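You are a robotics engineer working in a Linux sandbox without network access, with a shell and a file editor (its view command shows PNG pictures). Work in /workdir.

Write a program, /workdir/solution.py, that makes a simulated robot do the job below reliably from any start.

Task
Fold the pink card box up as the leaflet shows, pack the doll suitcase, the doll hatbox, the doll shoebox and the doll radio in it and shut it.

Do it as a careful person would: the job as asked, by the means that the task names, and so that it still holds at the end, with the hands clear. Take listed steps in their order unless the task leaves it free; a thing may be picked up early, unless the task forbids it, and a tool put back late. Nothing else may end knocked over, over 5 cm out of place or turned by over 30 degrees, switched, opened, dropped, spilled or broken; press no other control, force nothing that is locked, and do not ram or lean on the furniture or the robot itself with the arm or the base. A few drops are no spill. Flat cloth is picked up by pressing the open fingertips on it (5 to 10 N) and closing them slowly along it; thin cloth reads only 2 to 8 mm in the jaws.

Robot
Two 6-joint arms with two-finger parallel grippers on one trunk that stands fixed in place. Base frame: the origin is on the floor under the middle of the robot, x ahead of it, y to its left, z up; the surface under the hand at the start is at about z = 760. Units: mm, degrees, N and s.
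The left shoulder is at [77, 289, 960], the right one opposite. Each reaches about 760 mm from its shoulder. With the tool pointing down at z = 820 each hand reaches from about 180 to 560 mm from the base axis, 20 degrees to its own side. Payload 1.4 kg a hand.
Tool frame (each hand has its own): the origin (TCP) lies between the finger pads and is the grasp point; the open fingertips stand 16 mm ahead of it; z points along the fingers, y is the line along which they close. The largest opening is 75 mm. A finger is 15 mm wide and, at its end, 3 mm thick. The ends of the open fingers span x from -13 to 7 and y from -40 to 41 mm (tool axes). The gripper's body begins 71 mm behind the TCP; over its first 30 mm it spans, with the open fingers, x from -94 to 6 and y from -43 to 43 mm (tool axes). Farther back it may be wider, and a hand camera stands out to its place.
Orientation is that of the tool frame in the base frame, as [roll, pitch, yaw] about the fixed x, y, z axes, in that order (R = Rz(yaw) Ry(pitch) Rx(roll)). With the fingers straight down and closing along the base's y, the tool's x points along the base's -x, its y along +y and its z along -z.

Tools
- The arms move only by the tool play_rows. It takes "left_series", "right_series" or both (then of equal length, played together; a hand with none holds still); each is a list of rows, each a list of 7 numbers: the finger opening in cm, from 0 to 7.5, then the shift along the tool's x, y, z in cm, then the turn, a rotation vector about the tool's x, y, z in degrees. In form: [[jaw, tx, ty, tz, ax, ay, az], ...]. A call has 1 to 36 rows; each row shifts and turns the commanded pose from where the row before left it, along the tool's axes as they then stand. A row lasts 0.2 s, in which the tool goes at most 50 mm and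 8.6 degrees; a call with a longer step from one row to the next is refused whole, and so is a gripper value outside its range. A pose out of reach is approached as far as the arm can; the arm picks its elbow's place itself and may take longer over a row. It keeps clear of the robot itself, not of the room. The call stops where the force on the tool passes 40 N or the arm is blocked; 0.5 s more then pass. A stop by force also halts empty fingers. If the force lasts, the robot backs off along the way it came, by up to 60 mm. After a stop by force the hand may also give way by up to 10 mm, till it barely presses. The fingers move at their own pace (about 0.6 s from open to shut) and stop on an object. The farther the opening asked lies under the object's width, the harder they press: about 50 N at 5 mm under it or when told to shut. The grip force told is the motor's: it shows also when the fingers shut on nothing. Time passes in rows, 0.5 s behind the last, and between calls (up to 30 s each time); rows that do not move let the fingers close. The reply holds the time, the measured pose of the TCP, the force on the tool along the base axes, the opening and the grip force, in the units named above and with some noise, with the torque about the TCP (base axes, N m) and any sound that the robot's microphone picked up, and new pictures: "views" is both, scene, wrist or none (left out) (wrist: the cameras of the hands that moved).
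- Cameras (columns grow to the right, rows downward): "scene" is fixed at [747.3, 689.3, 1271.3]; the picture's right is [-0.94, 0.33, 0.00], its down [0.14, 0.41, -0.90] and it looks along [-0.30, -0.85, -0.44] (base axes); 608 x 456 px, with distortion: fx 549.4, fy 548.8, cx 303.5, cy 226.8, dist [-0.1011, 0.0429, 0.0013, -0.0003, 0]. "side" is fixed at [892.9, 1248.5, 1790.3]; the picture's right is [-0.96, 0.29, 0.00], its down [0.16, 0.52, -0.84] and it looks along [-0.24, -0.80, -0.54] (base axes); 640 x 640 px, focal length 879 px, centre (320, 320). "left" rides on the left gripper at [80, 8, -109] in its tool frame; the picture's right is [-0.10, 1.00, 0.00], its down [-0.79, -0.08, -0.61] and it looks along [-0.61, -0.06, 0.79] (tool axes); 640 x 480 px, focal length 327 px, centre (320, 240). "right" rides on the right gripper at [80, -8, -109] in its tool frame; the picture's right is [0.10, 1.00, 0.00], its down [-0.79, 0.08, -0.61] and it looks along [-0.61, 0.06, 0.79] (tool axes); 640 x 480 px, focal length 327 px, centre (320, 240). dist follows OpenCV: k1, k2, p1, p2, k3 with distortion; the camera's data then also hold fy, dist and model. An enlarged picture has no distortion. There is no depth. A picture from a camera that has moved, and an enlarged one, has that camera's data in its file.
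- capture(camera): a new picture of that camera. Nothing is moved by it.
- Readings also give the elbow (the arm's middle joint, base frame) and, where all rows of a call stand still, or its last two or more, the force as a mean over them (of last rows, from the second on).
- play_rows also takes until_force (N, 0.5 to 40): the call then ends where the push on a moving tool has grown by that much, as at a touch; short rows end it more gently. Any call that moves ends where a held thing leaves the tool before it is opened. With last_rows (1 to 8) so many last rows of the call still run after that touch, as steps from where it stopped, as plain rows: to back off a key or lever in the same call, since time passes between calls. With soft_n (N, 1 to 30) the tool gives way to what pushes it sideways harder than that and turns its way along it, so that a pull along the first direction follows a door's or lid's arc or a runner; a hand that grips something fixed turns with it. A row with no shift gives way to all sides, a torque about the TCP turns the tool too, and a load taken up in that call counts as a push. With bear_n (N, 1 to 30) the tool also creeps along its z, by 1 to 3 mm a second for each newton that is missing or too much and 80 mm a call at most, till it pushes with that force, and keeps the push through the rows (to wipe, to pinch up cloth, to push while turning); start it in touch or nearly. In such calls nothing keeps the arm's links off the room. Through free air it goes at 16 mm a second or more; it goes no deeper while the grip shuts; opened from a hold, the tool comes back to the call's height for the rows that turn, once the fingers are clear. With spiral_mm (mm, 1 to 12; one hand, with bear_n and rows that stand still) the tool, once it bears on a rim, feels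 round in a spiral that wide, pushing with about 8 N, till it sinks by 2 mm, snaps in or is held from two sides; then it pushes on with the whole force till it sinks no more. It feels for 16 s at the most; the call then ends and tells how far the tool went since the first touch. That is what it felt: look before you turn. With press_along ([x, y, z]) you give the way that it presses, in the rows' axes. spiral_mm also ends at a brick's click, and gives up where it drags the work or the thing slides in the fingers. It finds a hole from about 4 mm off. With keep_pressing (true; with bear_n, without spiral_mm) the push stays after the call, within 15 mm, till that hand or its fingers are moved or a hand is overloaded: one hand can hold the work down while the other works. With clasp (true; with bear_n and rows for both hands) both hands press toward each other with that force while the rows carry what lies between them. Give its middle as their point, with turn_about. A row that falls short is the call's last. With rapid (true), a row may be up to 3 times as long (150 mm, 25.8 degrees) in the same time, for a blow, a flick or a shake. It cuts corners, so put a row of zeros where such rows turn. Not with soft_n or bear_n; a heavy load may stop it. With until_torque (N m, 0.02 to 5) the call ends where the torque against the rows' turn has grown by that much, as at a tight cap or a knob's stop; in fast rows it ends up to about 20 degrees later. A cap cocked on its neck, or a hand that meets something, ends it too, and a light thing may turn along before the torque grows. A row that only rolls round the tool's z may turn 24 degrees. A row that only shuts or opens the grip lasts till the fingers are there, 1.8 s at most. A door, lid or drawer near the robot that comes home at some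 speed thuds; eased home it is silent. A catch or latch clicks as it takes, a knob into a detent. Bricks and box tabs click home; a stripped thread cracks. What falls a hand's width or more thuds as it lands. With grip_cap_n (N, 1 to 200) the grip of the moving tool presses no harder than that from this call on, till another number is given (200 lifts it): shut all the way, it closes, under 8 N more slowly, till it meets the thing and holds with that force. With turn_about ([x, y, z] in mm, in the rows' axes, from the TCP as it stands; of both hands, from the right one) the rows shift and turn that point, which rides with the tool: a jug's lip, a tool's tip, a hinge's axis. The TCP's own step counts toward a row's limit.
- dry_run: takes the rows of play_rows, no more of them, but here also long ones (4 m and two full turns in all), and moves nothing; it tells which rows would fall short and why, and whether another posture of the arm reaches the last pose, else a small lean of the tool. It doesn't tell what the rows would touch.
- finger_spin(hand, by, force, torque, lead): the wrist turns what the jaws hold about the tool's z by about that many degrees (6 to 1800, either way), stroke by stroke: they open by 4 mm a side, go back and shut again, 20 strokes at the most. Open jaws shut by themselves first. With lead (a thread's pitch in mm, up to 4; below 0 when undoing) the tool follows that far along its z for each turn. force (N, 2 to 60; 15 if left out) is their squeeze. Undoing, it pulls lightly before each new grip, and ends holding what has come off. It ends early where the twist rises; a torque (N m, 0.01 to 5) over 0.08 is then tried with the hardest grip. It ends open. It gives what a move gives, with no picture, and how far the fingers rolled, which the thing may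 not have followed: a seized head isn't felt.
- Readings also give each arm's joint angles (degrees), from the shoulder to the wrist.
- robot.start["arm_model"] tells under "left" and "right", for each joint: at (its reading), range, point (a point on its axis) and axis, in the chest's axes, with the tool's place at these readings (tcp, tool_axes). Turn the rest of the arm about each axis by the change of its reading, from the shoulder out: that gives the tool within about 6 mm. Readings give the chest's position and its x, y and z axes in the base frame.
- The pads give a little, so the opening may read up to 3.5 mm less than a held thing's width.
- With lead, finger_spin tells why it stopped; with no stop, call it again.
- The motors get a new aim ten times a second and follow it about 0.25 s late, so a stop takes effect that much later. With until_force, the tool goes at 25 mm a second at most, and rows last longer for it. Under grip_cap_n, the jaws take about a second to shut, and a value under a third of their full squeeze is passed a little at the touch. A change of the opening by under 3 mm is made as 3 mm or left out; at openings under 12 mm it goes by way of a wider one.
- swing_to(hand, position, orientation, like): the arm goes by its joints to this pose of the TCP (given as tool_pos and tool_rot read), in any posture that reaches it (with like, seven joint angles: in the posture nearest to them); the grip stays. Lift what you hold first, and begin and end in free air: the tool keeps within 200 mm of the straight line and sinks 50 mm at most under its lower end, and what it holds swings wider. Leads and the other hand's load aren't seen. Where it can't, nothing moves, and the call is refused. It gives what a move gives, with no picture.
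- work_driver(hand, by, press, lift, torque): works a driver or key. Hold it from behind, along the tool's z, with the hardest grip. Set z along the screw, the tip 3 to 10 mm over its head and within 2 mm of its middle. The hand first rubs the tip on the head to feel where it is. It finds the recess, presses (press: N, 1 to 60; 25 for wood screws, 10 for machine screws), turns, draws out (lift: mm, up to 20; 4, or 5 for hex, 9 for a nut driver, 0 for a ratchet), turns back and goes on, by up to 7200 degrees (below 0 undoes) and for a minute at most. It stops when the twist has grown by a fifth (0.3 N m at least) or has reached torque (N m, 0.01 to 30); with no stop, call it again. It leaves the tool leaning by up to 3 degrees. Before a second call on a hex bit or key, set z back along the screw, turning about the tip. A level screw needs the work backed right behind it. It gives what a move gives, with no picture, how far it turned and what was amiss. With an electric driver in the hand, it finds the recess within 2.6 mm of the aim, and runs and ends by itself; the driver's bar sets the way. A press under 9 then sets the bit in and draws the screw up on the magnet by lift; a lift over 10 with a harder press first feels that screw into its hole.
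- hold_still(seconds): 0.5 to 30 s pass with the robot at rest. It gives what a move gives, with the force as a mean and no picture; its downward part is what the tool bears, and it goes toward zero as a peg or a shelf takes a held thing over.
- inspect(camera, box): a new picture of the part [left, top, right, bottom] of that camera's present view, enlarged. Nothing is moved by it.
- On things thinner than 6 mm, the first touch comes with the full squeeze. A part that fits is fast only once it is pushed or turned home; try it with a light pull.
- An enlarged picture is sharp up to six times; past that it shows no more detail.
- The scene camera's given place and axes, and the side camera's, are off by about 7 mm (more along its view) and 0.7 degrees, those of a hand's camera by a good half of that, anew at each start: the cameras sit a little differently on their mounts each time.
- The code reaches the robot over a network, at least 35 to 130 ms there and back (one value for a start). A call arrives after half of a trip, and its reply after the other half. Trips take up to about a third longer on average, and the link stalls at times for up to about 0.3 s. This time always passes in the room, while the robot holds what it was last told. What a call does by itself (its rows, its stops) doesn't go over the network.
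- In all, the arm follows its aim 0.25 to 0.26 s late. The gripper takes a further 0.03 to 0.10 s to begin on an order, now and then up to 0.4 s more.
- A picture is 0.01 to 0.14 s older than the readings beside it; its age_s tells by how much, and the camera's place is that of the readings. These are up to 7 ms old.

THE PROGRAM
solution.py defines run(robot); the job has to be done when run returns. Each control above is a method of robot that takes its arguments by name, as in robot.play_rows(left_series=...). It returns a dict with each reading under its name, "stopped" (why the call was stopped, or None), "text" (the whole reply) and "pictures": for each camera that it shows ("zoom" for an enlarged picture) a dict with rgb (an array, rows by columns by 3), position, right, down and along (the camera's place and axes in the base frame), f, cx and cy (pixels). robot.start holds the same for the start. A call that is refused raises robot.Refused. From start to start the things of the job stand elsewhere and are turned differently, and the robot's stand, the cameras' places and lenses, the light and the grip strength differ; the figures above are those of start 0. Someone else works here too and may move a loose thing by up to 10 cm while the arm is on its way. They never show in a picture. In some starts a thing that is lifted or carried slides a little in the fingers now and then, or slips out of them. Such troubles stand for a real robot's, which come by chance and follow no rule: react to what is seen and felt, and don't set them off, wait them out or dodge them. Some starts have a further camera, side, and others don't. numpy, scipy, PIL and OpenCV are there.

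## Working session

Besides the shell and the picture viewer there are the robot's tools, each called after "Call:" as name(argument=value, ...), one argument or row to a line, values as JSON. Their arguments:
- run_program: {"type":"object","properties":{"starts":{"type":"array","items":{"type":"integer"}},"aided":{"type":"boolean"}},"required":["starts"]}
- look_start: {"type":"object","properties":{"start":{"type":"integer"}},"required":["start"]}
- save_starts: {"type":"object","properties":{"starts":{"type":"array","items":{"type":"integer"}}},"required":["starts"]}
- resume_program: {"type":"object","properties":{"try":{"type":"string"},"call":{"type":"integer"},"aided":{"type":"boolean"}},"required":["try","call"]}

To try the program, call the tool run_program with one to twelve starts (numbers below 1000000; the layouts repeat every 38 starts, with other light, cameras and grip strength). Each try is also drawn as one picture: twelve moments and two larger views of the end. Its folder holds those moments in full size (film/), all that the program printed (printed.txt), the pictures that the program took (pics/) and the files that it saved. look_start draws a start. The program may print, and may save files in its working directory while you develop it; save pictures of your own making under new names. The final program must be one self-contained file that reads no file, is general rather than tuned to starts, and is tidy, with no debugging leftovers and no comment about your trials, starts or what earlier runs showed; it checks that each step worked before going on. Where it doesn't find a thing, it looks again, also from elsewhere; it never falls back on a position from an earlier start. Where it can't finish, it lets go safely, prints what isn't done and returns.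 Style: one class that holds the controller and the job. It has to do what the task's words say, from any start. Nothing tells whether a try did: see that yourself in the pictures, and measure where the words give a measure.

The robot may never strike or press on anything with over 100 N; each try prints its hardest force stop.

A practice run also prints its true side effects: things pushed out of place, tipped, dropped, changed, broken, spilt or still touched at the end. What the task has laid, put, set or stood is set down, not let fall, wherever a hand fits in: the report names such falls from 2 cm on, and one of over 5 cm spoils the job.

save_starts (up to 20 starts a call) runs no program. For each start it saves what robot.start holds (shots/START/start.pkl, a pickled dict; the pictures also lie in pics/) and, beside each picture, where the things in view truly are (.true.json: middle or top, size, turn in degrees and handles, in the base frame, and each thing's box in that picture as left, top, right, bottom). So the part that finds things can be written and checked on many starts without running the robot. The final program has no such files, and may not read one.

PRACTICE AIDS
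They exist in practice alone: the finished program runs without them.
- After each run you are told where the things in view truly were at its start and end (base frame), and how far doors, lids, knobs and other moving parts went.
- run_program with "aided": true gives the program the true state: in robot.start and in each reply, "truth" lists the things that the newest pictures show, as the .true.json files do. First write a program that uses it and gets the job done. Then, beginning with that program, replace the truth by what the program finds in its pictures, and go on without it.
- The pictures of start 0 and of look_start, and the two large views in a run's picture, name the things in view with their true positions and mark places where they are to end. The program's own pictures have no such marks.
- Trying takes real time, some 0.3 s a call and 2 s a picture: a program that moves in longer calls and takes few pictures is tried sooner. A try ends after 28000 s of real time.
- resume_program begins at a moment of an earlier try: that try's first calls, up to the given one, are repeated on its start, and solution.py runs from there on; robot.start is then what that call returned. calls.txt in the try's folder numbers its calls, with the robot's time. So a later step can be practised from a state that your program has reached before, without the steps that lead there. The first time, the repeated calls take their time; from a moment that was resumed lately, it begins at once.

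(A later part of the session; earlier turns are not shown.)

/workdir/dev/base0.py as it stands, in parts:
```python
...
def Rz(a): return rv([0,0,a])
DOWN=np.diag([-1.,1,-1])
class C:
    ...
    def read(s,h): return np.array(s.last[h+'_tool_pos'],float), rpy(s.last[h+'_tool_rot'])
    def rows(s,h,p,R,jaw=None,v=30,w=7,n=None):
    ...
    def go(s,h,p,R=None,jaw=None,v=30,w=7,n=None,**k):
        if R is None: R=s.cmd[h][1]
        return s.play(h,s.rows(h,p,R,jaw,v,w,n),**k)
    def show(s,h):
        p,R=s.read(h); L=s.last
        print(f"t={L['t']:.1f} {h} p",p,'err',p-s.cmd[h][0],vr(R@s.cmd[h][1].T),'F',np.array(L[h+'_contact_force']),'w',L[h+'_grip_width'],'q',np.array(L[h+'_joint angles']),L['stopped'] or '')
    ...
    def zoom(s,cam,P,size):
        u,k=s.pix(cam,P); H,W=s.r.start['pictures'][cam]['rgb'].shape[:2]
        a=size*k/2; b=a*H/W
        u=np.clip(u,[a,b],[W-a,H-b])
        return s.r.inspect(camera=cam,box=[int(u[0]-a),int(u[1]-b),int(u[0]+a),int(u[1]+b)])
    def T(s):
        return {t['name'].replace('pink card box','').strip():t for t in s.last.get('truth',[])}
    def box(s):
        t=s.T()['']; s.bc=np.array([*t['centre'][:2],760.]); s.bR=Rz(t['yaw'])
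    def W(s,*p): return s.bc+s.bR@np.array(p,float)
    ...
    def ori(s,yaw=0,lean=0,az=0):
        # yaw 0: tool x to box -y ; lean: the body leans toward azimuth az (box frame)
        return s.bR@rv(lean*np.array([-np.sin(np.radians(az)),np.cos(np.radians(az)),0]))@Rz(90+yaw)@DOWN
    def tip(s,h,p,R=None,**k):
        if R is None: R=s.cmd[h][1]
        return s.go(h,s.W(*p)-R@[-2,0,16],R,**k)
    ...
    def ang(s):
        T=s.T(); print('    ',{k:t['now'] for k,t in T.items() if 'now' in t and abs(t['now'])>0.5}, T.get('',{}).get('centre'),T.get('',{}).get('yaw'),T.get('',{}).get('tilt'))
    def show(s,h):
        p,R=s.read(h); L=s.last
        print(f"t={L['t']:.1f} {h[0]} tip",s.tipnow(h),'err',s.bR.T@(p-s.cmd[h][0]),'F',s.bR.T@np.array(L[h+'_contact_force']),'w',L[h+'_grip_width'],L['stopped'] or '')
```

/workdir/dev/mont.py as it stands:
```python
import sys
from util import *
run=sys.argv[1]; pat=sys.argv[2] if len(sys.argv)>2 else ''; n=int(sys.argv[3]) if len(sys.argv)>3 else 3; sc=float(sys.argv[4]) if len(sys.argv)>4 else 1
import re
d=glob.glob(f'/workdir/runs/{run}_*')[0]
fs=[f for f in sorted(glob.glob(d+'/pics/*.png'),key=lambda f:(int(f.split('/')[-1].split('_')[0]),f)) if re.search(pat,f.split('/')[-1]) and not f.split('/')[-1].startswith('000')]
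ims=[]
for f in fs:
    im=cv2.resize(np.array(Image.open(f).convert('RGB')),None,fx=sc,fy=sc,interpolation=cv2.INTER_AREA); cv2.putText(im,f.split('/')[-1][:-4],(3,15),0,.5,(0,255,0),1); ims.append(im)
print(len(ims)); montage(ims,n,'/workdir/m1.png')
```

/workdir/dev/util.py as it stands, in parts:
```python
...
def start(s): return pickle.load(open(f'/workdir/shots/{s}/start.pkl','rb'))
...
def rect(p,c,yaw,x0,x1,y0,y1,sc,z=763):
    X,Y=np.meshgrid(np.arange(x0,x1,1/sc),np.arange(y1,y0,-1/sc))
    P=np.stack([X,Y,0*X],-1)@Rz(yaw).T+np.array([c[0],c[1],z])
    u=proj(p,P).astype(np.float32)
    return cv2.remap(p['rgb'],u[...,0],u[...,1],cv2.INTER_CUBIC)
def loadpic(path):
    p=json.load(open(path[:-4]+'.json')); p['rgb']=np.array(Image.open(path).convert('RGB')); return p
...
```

View /workdir/m1.png

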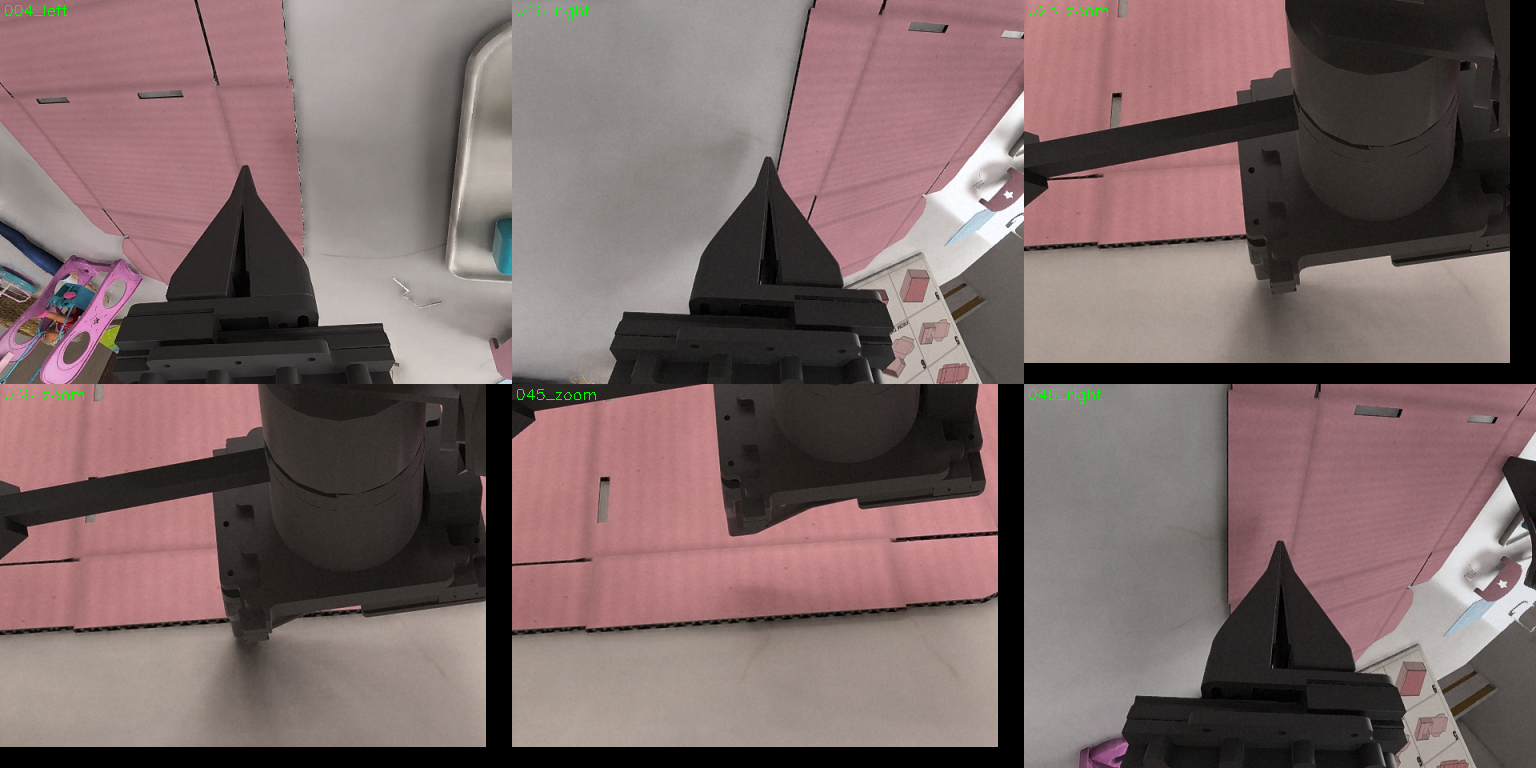

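```bash
cd /workdir/dev; cat > kin.py <<'EOF'
import numpy as np
from util import *
from scipy.spatial.transform import Rotation as Rot
np.set_printoptions(precision=1,suppress=True,linewidth=200)
def rv(v): return Rot.from_rotvec(np.radians(v)).as_matrix()
def vr(R): return np.degrees(Rot.from_matrix(R).as_rotvec())
if __name__=='__main__':
  for s in (0,10,5):
    d=start(s)
    for h in ('left','right'):
        m=d['arm_model'][h]; idx=[0,1,3,4,5,6]
        at=np.array(m['at'])[idx]; P=np.array(m['point'])[idx]; A=np.array(m['axis'])[idx]
        zero=np.array([0,0,90,0,90,0.])
        R=np.eye(3); t=np.zeros(3); P0=[];A0=[]
        for i in range(6):
            P0.append(R@P[i]+t); A0.append(R@A[i])
            Q=rv(A[i]*(zero[i]-at[i])); t=R@(P[i]-Q@P[i])+t; R=R@Q
        print(s,h,d['chest position']); print(np.round(np.array(P0),2).tolist()); print(np.round(np.array(A0),3).tolist()); print(R@m['tcp']+t, np.round(R@np.array(m['tool_axes']).T,3).tolist(), d[h+'_tool_pos'],d[h+'_tool_rot'])
  for s in range(38):
    d=start(s); print(s,d['left_tool_pos'],d['right_tool_pos'],d['chest position'],end=' | ' if s%2==0 else '\n')
EOF
python3 kin.py
```

```text
0 left [0.1, 0.0, 960.2]
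[[60.0, 300.0, -40.9], [80.03, 299.94, -0.0], [80.02, 299.96, 264.02], [325.02, 300.02, 323.97], [398.98, 299.99, 363.49], [434.32, 300.01, 324.0]]
[[0.0, 0.0, -1.0], [0.0, 1.0, 0.0], [0.0, 1.0, -0.0], [0.0, 1.0, 0.0], [0.0, -0.0, 1.0], [-1.0, 0.0, 0.0]]
[565.3 300.  279.9] [[0.0, 0.0, 1.0], [0.0, 1.0, -0.0], [-1.0, 0.0, -0.0]] [316.1, 105.3, 973.5] [-179.5, 0.1, 179.9]
0 right [0.1, 0.0, 960.2]
[[60.0, -300.0, -40.9], [80.01, -299.96, 0.0], [80.03, -299.94, 264.0], [325.03, -299.97, 323.97], [399.04, -300.0, 363.41], [434.33, -300.03, 323.95]]
[[0.0, 0.0, 1.0], [0.0, 1.0, 0.0], [0.0, 1.0, -0.0], [0.0, 1.0, -0.0], [-0.0, 0.0, -1.0], [1.0, -0.0, -0.0]]
[ 565.3 -300.   280. ] [[-0.0, 0.0, 1.0], [0.0, 1.0, -0.0], [-1.0, 0.0, -0.0]] [330.7, -213.1, 972.7] [179.7, -0.2, -180.0]
10 left [-0.0, -0.1, 960.1]
[[60.0, 300.0, -40.9], [80.0, 300.0, 0.0], [79.93, 299.97, 264.03], [324.97, 299.96, 324.01], [398.97, 300.02, 363.56], [434.27, 299.97, 324.05]]
[[0.0, 0.0, -1.0], [-0.0, 1.0, 0.0], [-0.0, 1.0, -0.0], [-0.0, 1.0, -0.0], [-0.0, -0.0, 1.0], [-1.0, -0.0, -0.0]]
[565.2 300.  280. ] [[0.0, -0.0, 1.0], [0.0, 1.0, 0.0], [-1.0, 0.0, 0.0]] [258.8, 467.8, 970.9] [179.4, -0.1, -179.6]
10 right [-0.0, -0.1, 960.1]
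[[60.0, -300.0, -40.9], [80.03, -299.95, -0.0], [79.99, -299.94, 264.03], [325.02, -299.96, 323.94], [398.97, -300.06, 363.46], [434.32, -300.05, 323.96]]
[[0.0, 0.0, 1.0], [0.0, 1.0, 0.0], [0.0, 1.0, -0.0], [0.0, 1.0, -0.0], [-0.0, 0.0, -1.0], [1.0, -0.0, -0.0]]
[ 565.3 -300.1  279.9] [[-0.0, 0.0, 1.0], [-0.0, 1.0, -0.0], [-1.0, -0.0, -0.0]] [311.2, -115.8, 972.6] [179.8, -0.4, -179.8]
5 left [-0.3, 0.0, 960.1]
[[60.0, 300.0, -40.9], [80.03, 299.96, 0.0], [80.06, 299.96, 264.01], [325.06, 300.0, 323.99], [399.05, 299.98, 363.43], [434.36, 299.99, 323.98]]
[[0.0, 0.0, -1.0], [-0.0, 1.0, 0.0], [-0.0, 1.0, 0.0], [-0.0, 1.0, 0.0], [0.0, 0.0, 1.0], [-1.0, -0.0, 0.0]]
[565.3 299.9 279.9] [[-0.0, -0.0, 1.0], [-0.0, 1.0, 0.0], [-1.0, -0.0, -0.0]] [256.6, 471.6, 971.4] [179.2, -0.1, -179.9]
5 right [-0.3, 0.0, 960.1]
[[60.0, -300.0, -40.9], [80.01, -299.93, 0.0], [79.98, -299.99, 263.99], [324.97, -299.94, 323.98], [398.98, -299.98, 363.52], [434.28, -300.02, 324.01]]
[[0.0, 0.0, 1.0], [0.0, 1.0, 0.0], [0.0, 1.0, -0.0], [0.0, 1.0, -0.0], [0.0, -0.0, -1.0], [1.0, -0.0, 0.0]]
[ 565.3 -300.   280. ] [[0.0, 0.0, 1.0], [0.0, 1.0, -0.0], [-1.0, 0.0, 0.0]] [309.8, -121.1, 973.2] [179.4, 0.0, -179.9]
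0 [316.1, 105.3, 973.5] [330.7, -213.1, 972.7] [0.1, 0.0, 960.2] | 1 [278.0, 438.6, 969.4] [323.0, -226.6, 973.1] [0.0, 0.1, 959.9]
2 [298.9, 401.8, 970.3] [327.6, -219.6, 973.2] [-0.1, 0.1, 959.9] | 3 [300.0, 143.5, 1004.9] [368.3, -207.6, 973.1] [0.0, 0.1, 960.1]
4 [294.2, 155.5, 1027.0] [263.0, -72.6, 1010.6] [-0.0, 0.0, 959.9] | 5 [256.6, 471.6, 971.4] [309.8, -121.1, 973.2] [-0.3, 0.0, 960.1]
6 [286.9, 425.7, 969.1] [294.6, -156.9, 972.7] [-0.1, 0.1, 959.9] | 7 [275.7, 442.4, 1008.9] [335.3, -207.4, 972.8] [0.0, -0.0, 960.1]
8 [296.4, 404.5, 970.9] [299.2, -256.0, 972.6] [-0.1, -0.1, 960.2] | 9 [328.4, 217.5, 999.0] [317.5, -100.7, 973.1] [0.0, 0.0, 959.9]
10 [258.8, 467.8, 970.9] [311.2, -115.8, 972.6] [-0.0, -0.1, 960.1] | 11 [275.3, 443.3, 1007.1] [293.7, -158.3, 995.0] [0.1, -0.1, 960.0]
12 [295.8, 151.0, 973.2] [320.8, -94.8, 973.6] [-0.0, 0.3, 959.9] | 13 [265.2, 461.7, 971.4] [308.4, -123.5, 994.5] [0.1, -0.1, 960.1]
14 [247.9, 478.9, 971.0] [265.3, -66.0, 973.3] [-0.2, -0.0, 959.9] | 15 [267.6, 458.2, 970.4] [308.4, -123.9, 973.0] [0.0, 0.0, 959.9]
16 [322.1, 226.9, 973.4] [319.6, -100.3, 973.3] [0.3, 0.0, 959.9] | 17 [275.0, 444.7, 1014.9] [362.9, -212.5, 973.0] [-0.1, 0.1, 960.1]
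18 [316.4, 109.8, 973.6] [300.8, -142.6, 994.1] [-0.0, 0.0, 960.1] | 19 [278.1, 439.5, 1008.3] [282.6, -177.0, 1025.7] [-0.1, 0.1, 960.0]
20 [304.2, 134.5, 973.2] [304.1, -134.9, 973.0] [-0.2, 0.0, 960.1] | 21 [265.4, 68.8, 973.0] [311.8, -243.0, 973.4] [0.2, -0.1, 960.0]
22 [266.6, 455.1, 1017.3] [303.8, -135.8, 1010.0] [-0.1, -0.1, 960.0] | 23 [299.9, 147.8, 994.1] [300.1, -145.3, 1000.2] [0.3, -0.0, 959.9]
24 [291.4, 420.6, 997.2] [312.7, -241.1, 1023.6] [0.0, -0.1, 960.1] | 25 [326.3, 223.3, 972.4] [257.7, -85.3, 993.4] [0.2, 0.1, 960.2]
26 [266.6, 460.4, 1004.7] [305.7, -131.2, 1000.6] [-0.0, -0.1, 960.1] | 27 [263.0, 464.7, 972.1] [311.5, -121.4, 972.7] [-0.1, -0.1, 959.9]
28 [263.4, 458.4, 992.9] [308.9, -122.9, 973.1] [0.2, -0.0, 960.0] | 29 [297.0, 152.3, 973.4] [307.5, -123.2, 972.8] [-0.0, 0.0, 959.9]
30 [262.4, 462.9, 972.1] [304.9, -131.1, 972.8] [-0.0, 0.2, 960.0] | 31 [314.4, 108.6, 973.5] [338.9, -202.7, 973.1] [-0.1, -0.0, 960.2]
32 [282.6, 177.8, 1026.3] [269.1, -51.7, 1006.9] [-0.0, -0.1, 960.1] | 33 [248.6, 478.6, 970.9] [312.8, -112.8, 973.2] [0.0, -0.0, 960.1]
34 [336.4, 209.4, 973.0] [317.3, -105.7, 973.1] [0.2, -0.1, 960.1] | 35 [283.6, 428.5, 997.6] [298.4, -148.5, 972.9] [-0.0, -0.1, 960.0]
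36 [269.6, 452.8, 971.9] [342.7, -195.3, 972.9] [-0.1, -0.0, 960.0] | 37 [268.8, 457.1, 997.1] [252.7, -100.5, 1020.9] [-0.1, -0.1, 959.9]
```

```bash
cd /workdir; cat > dev/e3.py <<'EOF'
def run(robot):
    c=C(robot); c.box()
    c.go('right',[250,-330,1050],DOWN)
    for cam in ('scene','side'):
        for x,y in ((-75,-120),(75,-120),(-75,0),(75,0),(-75,120),(75,120),(-70,235),(70,235)):
            c.zoom(cam,c.W(x,y,0),230)
    for x in (0,):
        c.go('right',[430,-200,1000],rv([0,-25,0])@DOWN,views='wrist',jaw=75)
        robot.inspect(camera='right',box=[160,60,480,300])
EOF
cat dev/base0.py dev/e3.py > solution.py
```

```text
(no output)
```

Call:
run_program(
  starts=[5],
  aided=true,
)

```text
start 5: the program ran to its end; ended at 5 s after 19 calls; force stops 0; side effects: none; picture: runs/007_start5/film.png
truly, at the start (base frame, mm): pink card box middle [416.0, -180.0, 761.0], turned -61.0 degrees; doll suitcase middle [409.0, 121.0, 773.0], turned 2.0 degrees; pink card box inside top [418.0, -179.0, 763.0], turned -61.0 degrees; doll hatbox middle [501.0, 121.0, 773.0], turned -2.0 degrees; doll shoebox middle [413.0, 207.0, 773.0], turned -9.0 degrees; doll radio middle [505.0, 203.0, 772.0], turned 4.0 degrees; pink card box left front ear middle [273.0, -120.0, 761.0], turned to -0.0 degrees (shut 90.0, open 0.0); pink card box left side middle [359.0, -74.0, 761.0], turned to 0.0 degrees (shut 90.0, open 0.0); pink card box front wall middle [332.0, -225.0, 761.0], turned to -0.0 degrees (shut 90.0, open 0.0); pink card box wall top middle [308.0, -239.0, 761.0], turned to -0.0 degrees (shut 90.0, open 0.0); pink card box inner wall middle [284.0, -251.0, 761.0], turned to -0.0 degrees (shut 90.0, open 0.0); pink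 card box left back ear middle [442.0, -28.0, 761.0], turned to 0.0 degrees (shut 90.0, open 0.0); pink card box back wall middle [500.0, -134.0, 761.0], turned to -0.0 degrees (shut 90.0, open 0.0); pink card box right front ear middle [388.0, -332.0, 761.0], turned to -0.0 degrees (shut 90.0, open 0.0); pink card box right side middle [474.0, -286.0, 761.0], turned to 0.0 degrees (shut 90.0, open 0.0); pink card box left lid wing middle [530.0, 8.0, 761.0], turned to 0.0 degrees (shut 90.0, open 0.0)
truly, at the end (base frame, mm): pink card box middle [416.0, -180.0, 761.0], turned -61.0 degrees; doll suitcase middle [409.0, 121.0, 773.0], turned 2.0 degrees; pink card box inside top [418.0, -179.0, 763.0], turned -61.0 degrees; doll hatbox middle [501.0, 121.0, 773.0], turned -2.0 degrees; doll shoebox middle [413.0, 207.0, 773.0], turned -9.0 degrees; doll radio middle [505.0, 203.0, 772.0], turned 4.0 degrees; pink card box back wall middle [500.0, -134.0, 761.0], turned to -0.0 degrees (shut 90.0, open 0.0); pink card box left side middle [359.0, -74.0, 761.0], turned to 0.0 degrees (shut 90.0, open 0.0); pink card box front wall middle [332.0, -225.0, 761.0], turned to -0.0 degrees (shut 90.0, open 0.0); pink card box right side middle [474.0, -286.0, 761.0], turned to 0.0 degrees (shut 90.0, open 0.0); pink card box left back ear middle [442.0, -28.0, 761.0], turned to 0.0 degrees (shut 90.0, open 0.0); pink card box right back ear middle [557.0, -240.0, 761.0], turned to 0.0 degrees (shut 90.0, open 0.0); pink card box wall top middle [308.0, -239.0, 761.0], turned to -0.0 degrees (shut 90.0, open 0.0); pink card box lid middle [580.0, -91.0, 761.0], turned to -0.0 degrees (shut 90.0, open 0.0); pink card box left front ear middle [273.0, -120.0, 761.0], turned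 to -0.0 degrees (shut 90.0, open 0.0); pink card box right front ear middle [388.0, -332.0, 761.0], turned to -0.0 degrees (shut 90.0, open 0.0)
truly, parts that move: pink card box left front ear turns from 90 (shut) to 0 (open) degrees: -0 at the start, -0 to -0 on the way, -0 at the end; pink card box left side turns from 90 (shut) to 0 (open) degrees: 0 at the start, 0 to 0 on the way, 0 at the end; pink card box front wall turns from 90 (shut) to 0 (open) degrees: -0 at the start, -0 to -0 on the way, -0 at the end; pink card box wall top turns from 90 (shut) to 0 (open) degrees: -0 at the start, -0 to -0 on the way, -0 at the end; pink card box inner wall turns from 90 (shut) to 0 (open) degrees: -0 at the start, -0 to -0 on the way, -0 at the end; pink card box left back ear turns from 90 (shut) to 0 (open) degrees: 0 at the start, 0 to 0 on the way, 0 at the end; pink card box back wall turns from 90 (shut) to 0 (open) degrees: -0 at the start, -0 to -0 on the way, -0 at the end; pink card box right front ear turns from 90 (shut) to 0 (open) degrees: -0 at the start, -0 to -0 on the way, -0 at the end
t=2.0 r tip [  22.7 -184.7  255.4] err [-28.9  31.6 -18.6] F [-0.4  0.6 -0.9] w 75.0 
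t=5.2 r tip [ -1.6  36.7 210.8] err [-29.9  26.7 -15.5] F [ 0.2 -2.6 -1.9] w 75.0
```

```bash
cd /workdir/dev; cat > t2.py <<'EOF'
from util import *
fs=sorted(glob.glob('/workdir/runs/007_start5/pics/*zoom.png'))
sc=3
acc=0;wt=0
for f in fs[:8]:
    p=loadpic(f); im=rect(p,[416,-180],-61,-170,170,-200,320,sc).astype(float)
    m=dict(p); m['rgb']=np.pad(np.ones((p['rgb'].shape[0]-8,p['rgb'].shape[1]-8),np.float32),4); w=rect(m,[416,-180],-61,-170,170,-200,320,sc)[...,None].clip(0,1)
    acc=acc+im*w; wt=wt+w
im=(acc/(wt+1e-6)*1.3).clip(0,255).astype(np.uint8)
Image.fromarray(im).save('mosaic.png')
im=im.copy()
for x in range(-160,170,20):
    cv2.putText(im,str(x),((x+170)*sc-12,12),0,.4,(255,255,0),1)
    for y in range(-200,320,20): cv2.drawMarker(im,((x+170)*sc,(320-y)*sc),(0,255,255),cv2.MARKER_CROSS,5)
for y in range(-180,320,20): cv2.putText(im,str(y),(0,(320-y)*sc+4),0,.4,(255,255,0),1)
Image.fromarray(im).save('../m1.png')
EOF
python3 t2.py
```

```text
(no output)
```

View /workdir/m1.png

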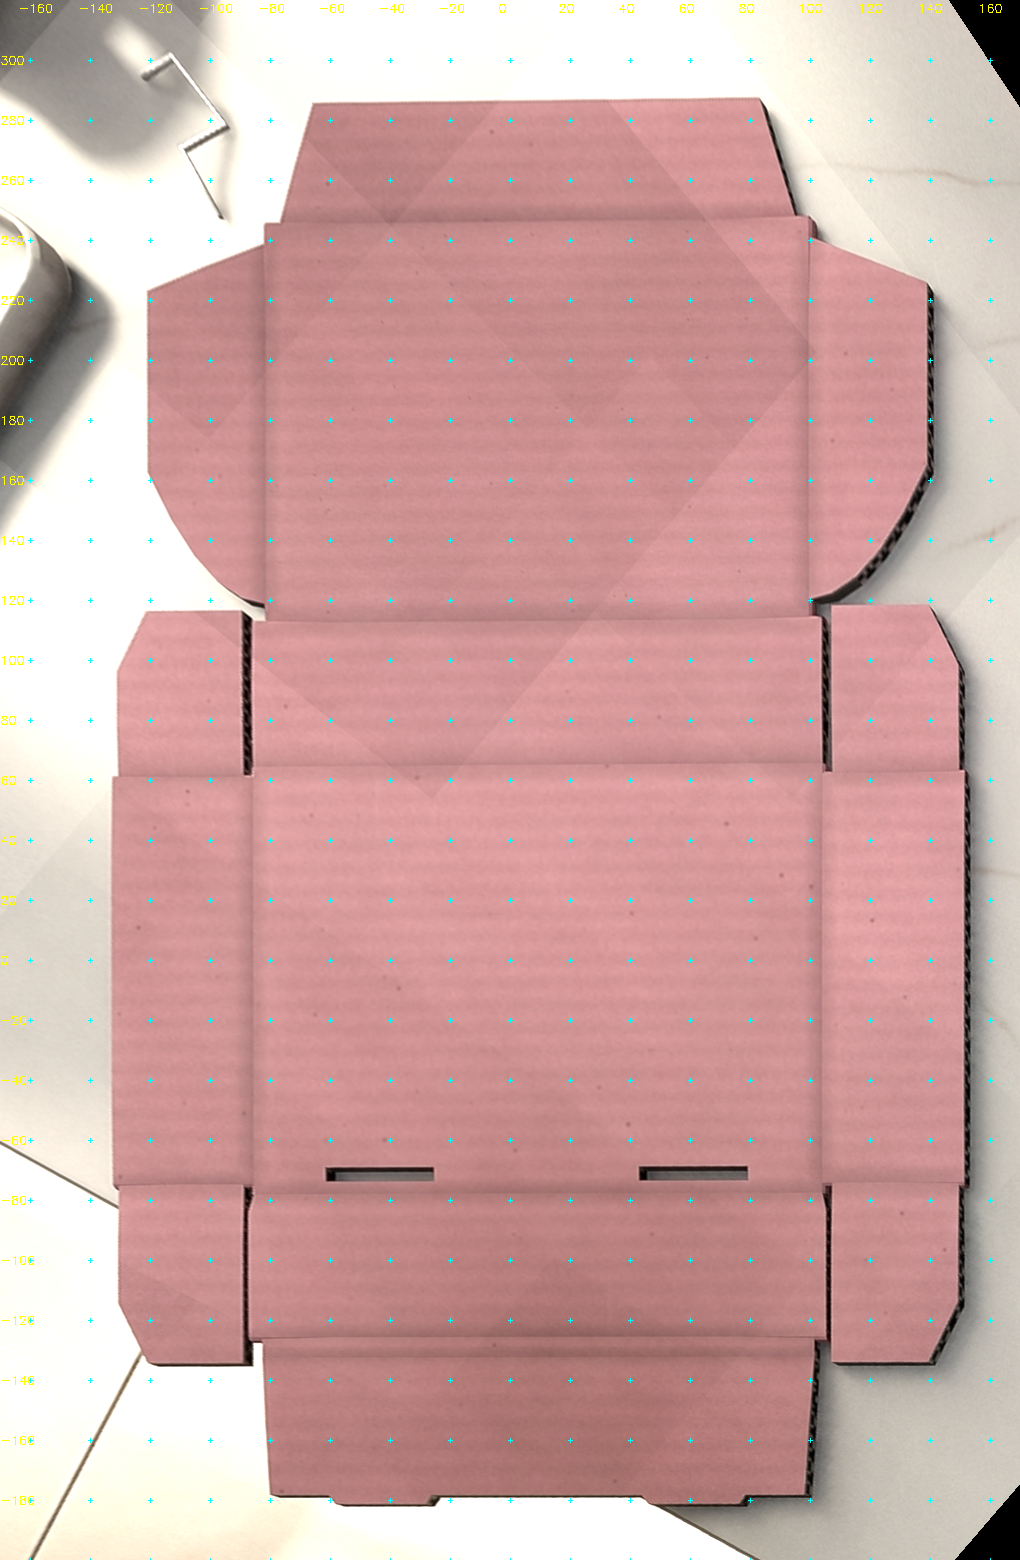

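```bash
cd /workdir; cat >> dev/base0.py <<'EOF'
    def play(s,h,rows,**k):
        for i in range(0,len(rows),36):
            s.last=s.r.play_rows(**{h+'_series':rows[i:i+36]},**k)
            ex=[l for l in s.last['text'].split('\n') if not l.startswith(('t:','left_','right_','chest')) and 'joints allow' not in l]
            if ex: print('   !!',ex)
        s.show(h); return s.last
LIM=np.array([[-148,173],[-88,118],[2,175],[-88,88],[2,178],[-118,118.]])
def ik(h,p,R):
    sg=1 if h=='left' else -1
    W=np.array(p)-166.3*R[:,2]-44*R[:,0]-[60,300*sg,960]
    a=np.arctan2(W[1],W[0]); Rp=Rz(-np.degrees(a))@R; z=Rp[:,2]
    yaw=np.arcsin(np.clip(z[1],-1,1)); pit=np.arctan2(-z[2],z[0])
    r=np.hypot(W[0],W[1])-20-74*np.cos(pit); u=W[2]+74*np.sin(pit)
    d=np.hypot(r,u); L1,L2=264,252.24
    c=(L1*L1+L2*L2-d*d)/(2*L1*L2)
    inner=np.degrees(np.arccos(np.clip(c,-1,1))); q3=193.76-inner
    q2=90-np.degrees(np.arctan2(u,r)+np.arccos(np.clip((L1*L1+d*d-L2*L2)/(2*L1*d),-1,1)))
    q4=np.degrees(pit)-q2-(q3-90)
    R5=rv([0,np.degrees(pit),0])@Rz(np.degrees(yaw))@np.array([[0,0,1],[0,1,0],[-1,0,0.]])
    Q=R5.T@Rp; q6=np.degrees(np.arctan2(Q[1,0],Q[0,0]))
    return np.array([-sg*np.degrees(a),q2,q3,q4,90+sg*np.degrees(yaw),-sg*q6]), L1+L2-d
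EOF
cat > dev/e2.py <<'EOF'
def run(robot):
    c=C(robot); c.box()
    for h in ('left','right'): print(ik(h,*c.read(h)),c.last[h+'_joint angles'])
    def lift(h,sg,amax):
        c.tip(h,[sg*158,0,20])
        for z in (8,2,-2,-4): c.tip(h,[sg*158,0,z])
        c.tip(h,[sg*140,0,-3],v=5); c.ang()
        c.tip(h,[sg*125,0,-3],v=5); c.ang()
        c.tip(h,[sg*120,0,-1],v=5,views='wrist'); c.ang()
        for a in (5,10,15,20,30,45,60,75,90):
            r=min(42,24+a*.6)
            c.tip(h,[sg*(96.5+r*np.cos(np.radians(a))),0,r*np.sin(np.radians(a))+5*min(1,a/10)]); c.ang()
        c.zoom('scene',c.W(130*sg,0,20),300)
        c.tip(h,[sg*150,0,40],views='wrist'); c.ang()
        c.last=robot.hold_still(seconds=5); c.ang()
        c.tip(h,[sg*150,0,10]); c.ang()
        for a in (60,90,105,120):
            c.tip(h,[sg*(96.5+42*np.cos(np.radians(a))),0,42*np.sin(np.radians(a))+3]); c.ang()
        c.tip(h,[sg*150,0,40]); c.ang()
        c.last=robot.hold_still(seconds=5); c.ang()
        c.last=robot.hold_still(seconds=20); c.ang()
    c.tip('right',[165,0,100],c.ori(0,25,0),jaw=0)
    c.tip('left',[-50,0,120],c.ori(0,30,180),jaw=0); print(ik('left',*c.cmd['left']))
    c.tip('left',[-50,0,20],views='wrist')
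    for z in range(5,-31,-7): c.tip('left',[-50,0,z])
    lift('right',1,120)
EOF
cat dev/base0.py dev/e2.py > solution.py
```

```text
(no output)
```

Call:
run_program(
  starts=[25],
  aided=true,
)

```text
start 25: the program ran to its end; ended at 66 s after 37 calls; force stops 0; side effects: gift left side is still touched; picture: runs/008_start25/film.png
truly, at the start (base frame, mm): pink card box middle [397.0, -119.0, 761.0], turned -125.0 degrees; doll suitcase middle [655.0, 205.0, 773.0], turned 163.0 degrees; pink card box inside top [399.0, -120.0, 763.0], turned -125.0 degrees; doll hatbox middle [569.0, 235.0, 773.0], turned 159.0 degrees; doll shoebox middle [624.0, 125.0, 773.0], turned 152.0 degrees; doll radio middle [539.0, 158.0, 772.0], turned 165.0 degrees; pink card box inner wall middle [275.0, -32.0, 761.0], turned to 0.0 degrees (shut 90.0, open 0.0); pink card box wall top middle [297.0, -48.0, 761.0], turned to -0.0 degrees (shut 90.0, open 0.0); pink card box front wall middle [319.0, -64.0, 761.0], turned to -0.0 degrees (shut 90.0, open 0.0); pink card box right front ear middle [248.0, -161.0, 761.0], turned to -0.0 degrees (shut 90.0, open 0.0); pink card box right side middle [328.0, -217.0, 761.0], turned to 0.0 degrees (shut 90.0, open 0.0); pink card box left front ear middle [387.0, 36.0, 761.0], turned to -0.0 degrees (shut 90.0, open 0.0); pink card box left side middle [467.0, -20.0, 761.0], turned to 0.0 degrees (shut 90.0, open 0.0); pink card box back wall middle [476.0, -174.0, 761.0], turned to -0.0 degrees (shut 90.0, open 0.0); pink card box right back ear middle [406.0, -272.0, 761.0], turned to 0.0 degrees (shut 90.0, open 0.0); small white tray middle [597.0, 180.0, 765.0], turned 159.0 degrees
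truly, at the end (base frame, mm): pink card box middle [397.0, -119.0, 762.0], turned -125.0 degrees; doll suitcase middle [655.0, 205.0, 773.0], turned 163.0 degrees; pink card box inside top [399.0, -120.0, 763.0], turned -125.0 degrees; doll hatbox middle [569.0, 235.0, 773.0], turned 159.0 degrees; doll shoebox middle [624.0, 125.0, 773.0], turned 152.0 degrees; doll radio middle [539.0, 158.0, 772.0], turned 165.0 degrees; pink card box left front ear middle [387.0, 36.0, 761.0], turned to 0.0 degrees (shut 90.0, open 0.0); pink card box left side middle [467.0, -20.0, 761.0], turned to -0.0 degrees (shut 90.0, open 0.0); pink card box right side middle [328.0, -218.0, 762.0], turned to -0.0 degrees (shut 90.0, open 0.0); pink card box front wall middle [319.0, -64.0, 762.0], turned to 0.0 degrees (shut 90.0, open 0.0); pink card box right back ear middle [406.0, -272.0, 762.0], turned to -0.0 degrees (shut 90.0, open 0.0); pink card box right front ear middle [248.0, -161.0, 762.0], turned to -0.0 degrees (shut 90.0, open 0.0); pink card box wall top middle [297.0, -48.0, 762.0], turned to -0.0 degrees (shut 90.0, open 0.0); pink card box inner wall middle [275.0, -33.0, 762.0], turned to -0.0 degrees (shut 90.0, open 0.0); pink card box left back ear middle [544.0, -75.0, 761.0], turned to 0.0 degrees (shut 90.0, open 0.0); red dress doll left leg middle [349.0, -403.0, 837.0], turned to 24.9 degrees (shut 0.0, open 90.0)
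truly, parts that move: pink card box inner wall turns from 90 (shut) to 0 (open) degrees: 0 at the start, 0 to 0 on the way, -0 at the end; pink card box wall top turns from 90 (shut) to 0 (open) degrees: -0 at the start, -0 to -0 on the way, -0 at the end; pink card box front wall turns from 90 (shut) to 0 (open) degrees: -0 at the start, -0 to -0 on the way, 0 at the end; pink card box right front ear turns from 90 (shut) to 0 (open) degrees: -0 at the start, -0 to -0 on the way, -0 at the end; pink card box right side turns from 90 (shut) to 0 (open) degrees: 0 at the start, 0 to 0 on the way, -0 at the end; pink card box left front ear turns from 90 (shut) to 0 (open) degrees: -0 at the start, -0 to -0 on the way, 0 at the end; pink card box left side turns from 90 (shut) to 0 (open) degrees: 0 at the start, 0 to 0 on the way, -0 at the end; pink card box back wall turns from 90 (shut) to 0 (open) degrees: -0 at the start, -0 to -0 on the way, -0 at the end
3.6  3.3] F [18.5  3.  26. ] w 0.0 
     {'red dress doll left leg': 24.9} [397.0, -119.0, 762.0] -125.0 0
t=19.6 r tip [156.9   3.8  -0.3] err [35.   3.6  1.4] F [20.2  3.2 26.1] w 0.0 
     {'red dress doll left leg': 24.9} [397.0, -119.0, 762.0] -125.0 0
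t=20.4 r tip [157.1   3.8  -0.1] err [31.8  3.6 -4.3] F [14.1  4.  15.1] w 0.0 
     {'red dress doll left leg': 24.9} [397.0, -119.0, 762.0] -125.0 0
t=21.2 r tip [131.6   0.3   7.9] err [ 5.2  0.4 -2.1] F [-0.   1.8 -0.1] w 0.0 
     {} [397.0, -119.0, 762.0] -125.0 0
t=22.1 r tip [129.    2.5  11.4] err [ 0.5  2.4 -2.1] F [-1.2  1.  -1.3] w 0.0 
     {} [397.0, -119.0, 762.0] -125.0 0
t=22.9 r tip [129.6   1.9  14.6] err [-0.8  1.8 -2.7] F [-1.3  0.8 -1.2] w 0.0 
     {} [397.0, -119.0, 762.0] -125.0 0
t=23.7 r tip [133.8  -1.3  22.2] err [ 0.7 -1.3 -3.7] F [-0.7  0.1 -0.4] w 0.0 
     {} [397.0, -119.0, 762.0] -125.0 0
t=24.5 r tip [129.2  -0.7  30.2] err [ 2.9 -0.6 -4.4] F [ 0.1  0.1 -0.2] w 0.0 
     {} [397.0, -119.0, 762.0] -125.0 0
t=25.4 r tip [118.9  -1.7  38.3] err [ 1.4 -1.6 -3.1] F [ 0.3 -0.1 -1.9] w 0.0 
     {} [397.0, -119.0, 762.0] -125.0 0
t=26.2 r tip [109.1  -1.6  43.5] err [ 1.8 -1.4 -2.1] F [-0.2  1.3 -1.1] w 0.0 
     {} [397.0, -119.0, 762.0] -125.0 0
t=27.0 r tip [98.1 -1.1 47.7] err [ 1.7 -1.1  0.7] F [ 1.5 -0.9  0.6] w 0.0 
     {} [397.0, -119.0, 762.0] -125.0 0
t=28.1 r tip [149.3   2.8  38.1] err [-0.8  2.7 -1.9] F [-2.1  0.9 -0.5] w 0.0 
     {'red dress doll left leg': 24.9} [397.0, -119.0, 762.0] -125.0 0
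     {'red dress doll left leg': 24.9} [397.0, -119.0, 762.0] -125.0 0
t=34.6 r tip [149.4   1.8  12.5] err [-0.6  1.7  2.5] F [0.4 0.1 2.2] w 0.0 
     {'red dress doll left leg': 24.9} [397.0, -119.0, 762.0] -125.0 0
t=35.6 r tip [117.8  -2.   35.6] err [ 0.3 -1.9 -3.8] F [ 1.6  0.9 -2.3] w 0.0 
     {} [397.0, -119.0, 762.0] -125.0 0
t=36.4 r tip [94.6 -0.  45.6] err [-1.7 -0.   0.5] F [ 1.  -0.   0.6] w 0.0 
     {} [397.0, -119.0, 762.0] -125.0 0
t=37.2 r tip [86.6 -1.8 43.9] err [ 1.  -1.7  0.3] F [ 1.6 -1.1  1. ] w 0.0 
     {} [397.0, -119.0, 762.0] -125.0 0
t=38.1 r tip [76.8 -2.3 39.3] err [ 1.4 -2.2 -0.1] F [ 0.8 -1.3 -0.2] w 0.0 
     {} [397.0, -119.0, 762.0] -125.0 0
t=39.3 r tip [148.3   2.1  38.6] err [-1.7  2.  -1.4] F [-1.3 -0.2 -0.1] w 0.0 
     {'red dress doll left leg': 24.9} [397.0, -119.0, 762.0] -125.0 0
     {'red dress doll left leg': 24.9} [397.0, -119.0, 762.0] -125.0 0
     {'red dress doll left leg': 24.9} [397.0, -119.0, 762.0] -125.0 0
```

```bash
cd /workdir; grep -v '^     {' runs/008_start25/printed.txt | head -22 | cut -c1-170; cd dev; python3 mont.py 008 '' 2 0.8
```

```text
(array([14.1, 10.4, 95. , 74.7, 90.4, 14.2]), np.float64(124.23540983961163)) [14.1, 10.3, 0.0, 95.0, 74.7, 90.4, 14.1]
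(array([41.4, 11.2, 89.3, 79.4, 89.6, 41.2]), np.float64(108.09681065252704)) [41.4, 11.1, 0.0, 89.3, 79.4, 89.5, 41.2]
t=2.2 r tip [164.9   1.3 101.8] err [-0.2  1.1  1.8] F [ 0.5 -0.5  0.8] w 0.0 
   !! ['left hand out of reach, approached as far as the arm can: row 10 (row 10: joint 4 at its end (1 is at the shoulder); short by 31.0 mm and 4.0 degrees)']
t=4.8 l tip [-86.4 -45.9 135.1] err [-34.7 -46.6  15.8] F [ 0.  -3.7 -0.9] w 0.0 
(array([35.9, 74.2, 13.8, 91.5, 60. ,  1. ]), np.float64(-42.57392940801117))
t=6.3 l tip [-93.3 -48.2  34.3] err [-41.6 -48.7  15. ] F [-0.1  2.8 -0.1] w 0.0 
t=7.1 l tip [-94.4 -46.   25.3] err [-42.7 -46.7  21. ] F [ 0.9 -0.1  1.2] w 0.0 
t=7.9 l tip [-94.7 -48.3  17.4] err [-43.  -48.9  20.1] F [-0.2  1.   0. ] w 0.0 
t=8.7 l tip [-96.7 -48.1  11.6] err [-45.  -48.8  21.3] F [-0.4 -0.5  0.9] w 0.0 
t=9.6 l tip [-96.5 -47.8   7.2] err [-44.8 -48.5  23.9] F [ 0.1 -0.2  2.8] w 0.0 
t=10.4 l tip [-95.9 -47.9   6.9] err [-44.4 -48.6  30.5] F [-0.3  0.9  4.4] w 0.0 
t=11.2 l tip [-96.  -47.9   6.6] err [-44.5 -48.6  37.2] F [-1.   0.6  6.9] w 0.0 
t=12.4 r tip [158.6   4.4  21.9] err [0.6 4.2 1.9] F [0.2 0.2 2.3] w 0.0 
t=13.2 r tip [159.4   2.6   9.6] err [1.3 2.4 1.6] F [-0.6  0.8  0.6] w 0.0 
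t=14.1 r tip [159.    2.8   3.6] err [0.9 2.7 1.6] F [0.8 1.3 1.3] w 0.0 
t=14.9 r tip [158.7   4.2   0.1] err [0.7 4.  2.1] F [0.5 0.1 1.6] w 0.0 
t=15.7 r tip [158.3   4.4  -0.1] err [0.3 4.2 3.9] F [2.5 0.2 5.2] w 0.0 
t=17.1 r tip [157.5   4.   -0.4] err [16.8  3.8  2.9] F [14.9  2.4 19.4] w 0.0 
t=18.6 r tip [157.    3.8  -0.3] err [30.4  3.6  3.3] F [18.5  3.  26. ] w 0.0 
t=19.6 r tip [156.9   3.8  -0.3] err [35.   3.6  1.4] F [20.2  3.2 26.1] w 0.0 
t=20.4 r tip [157.1   3.8  -0.1] err [31.8  3.6 -4.3] F [14.1  4.  15.1] w 0.0 
4
```

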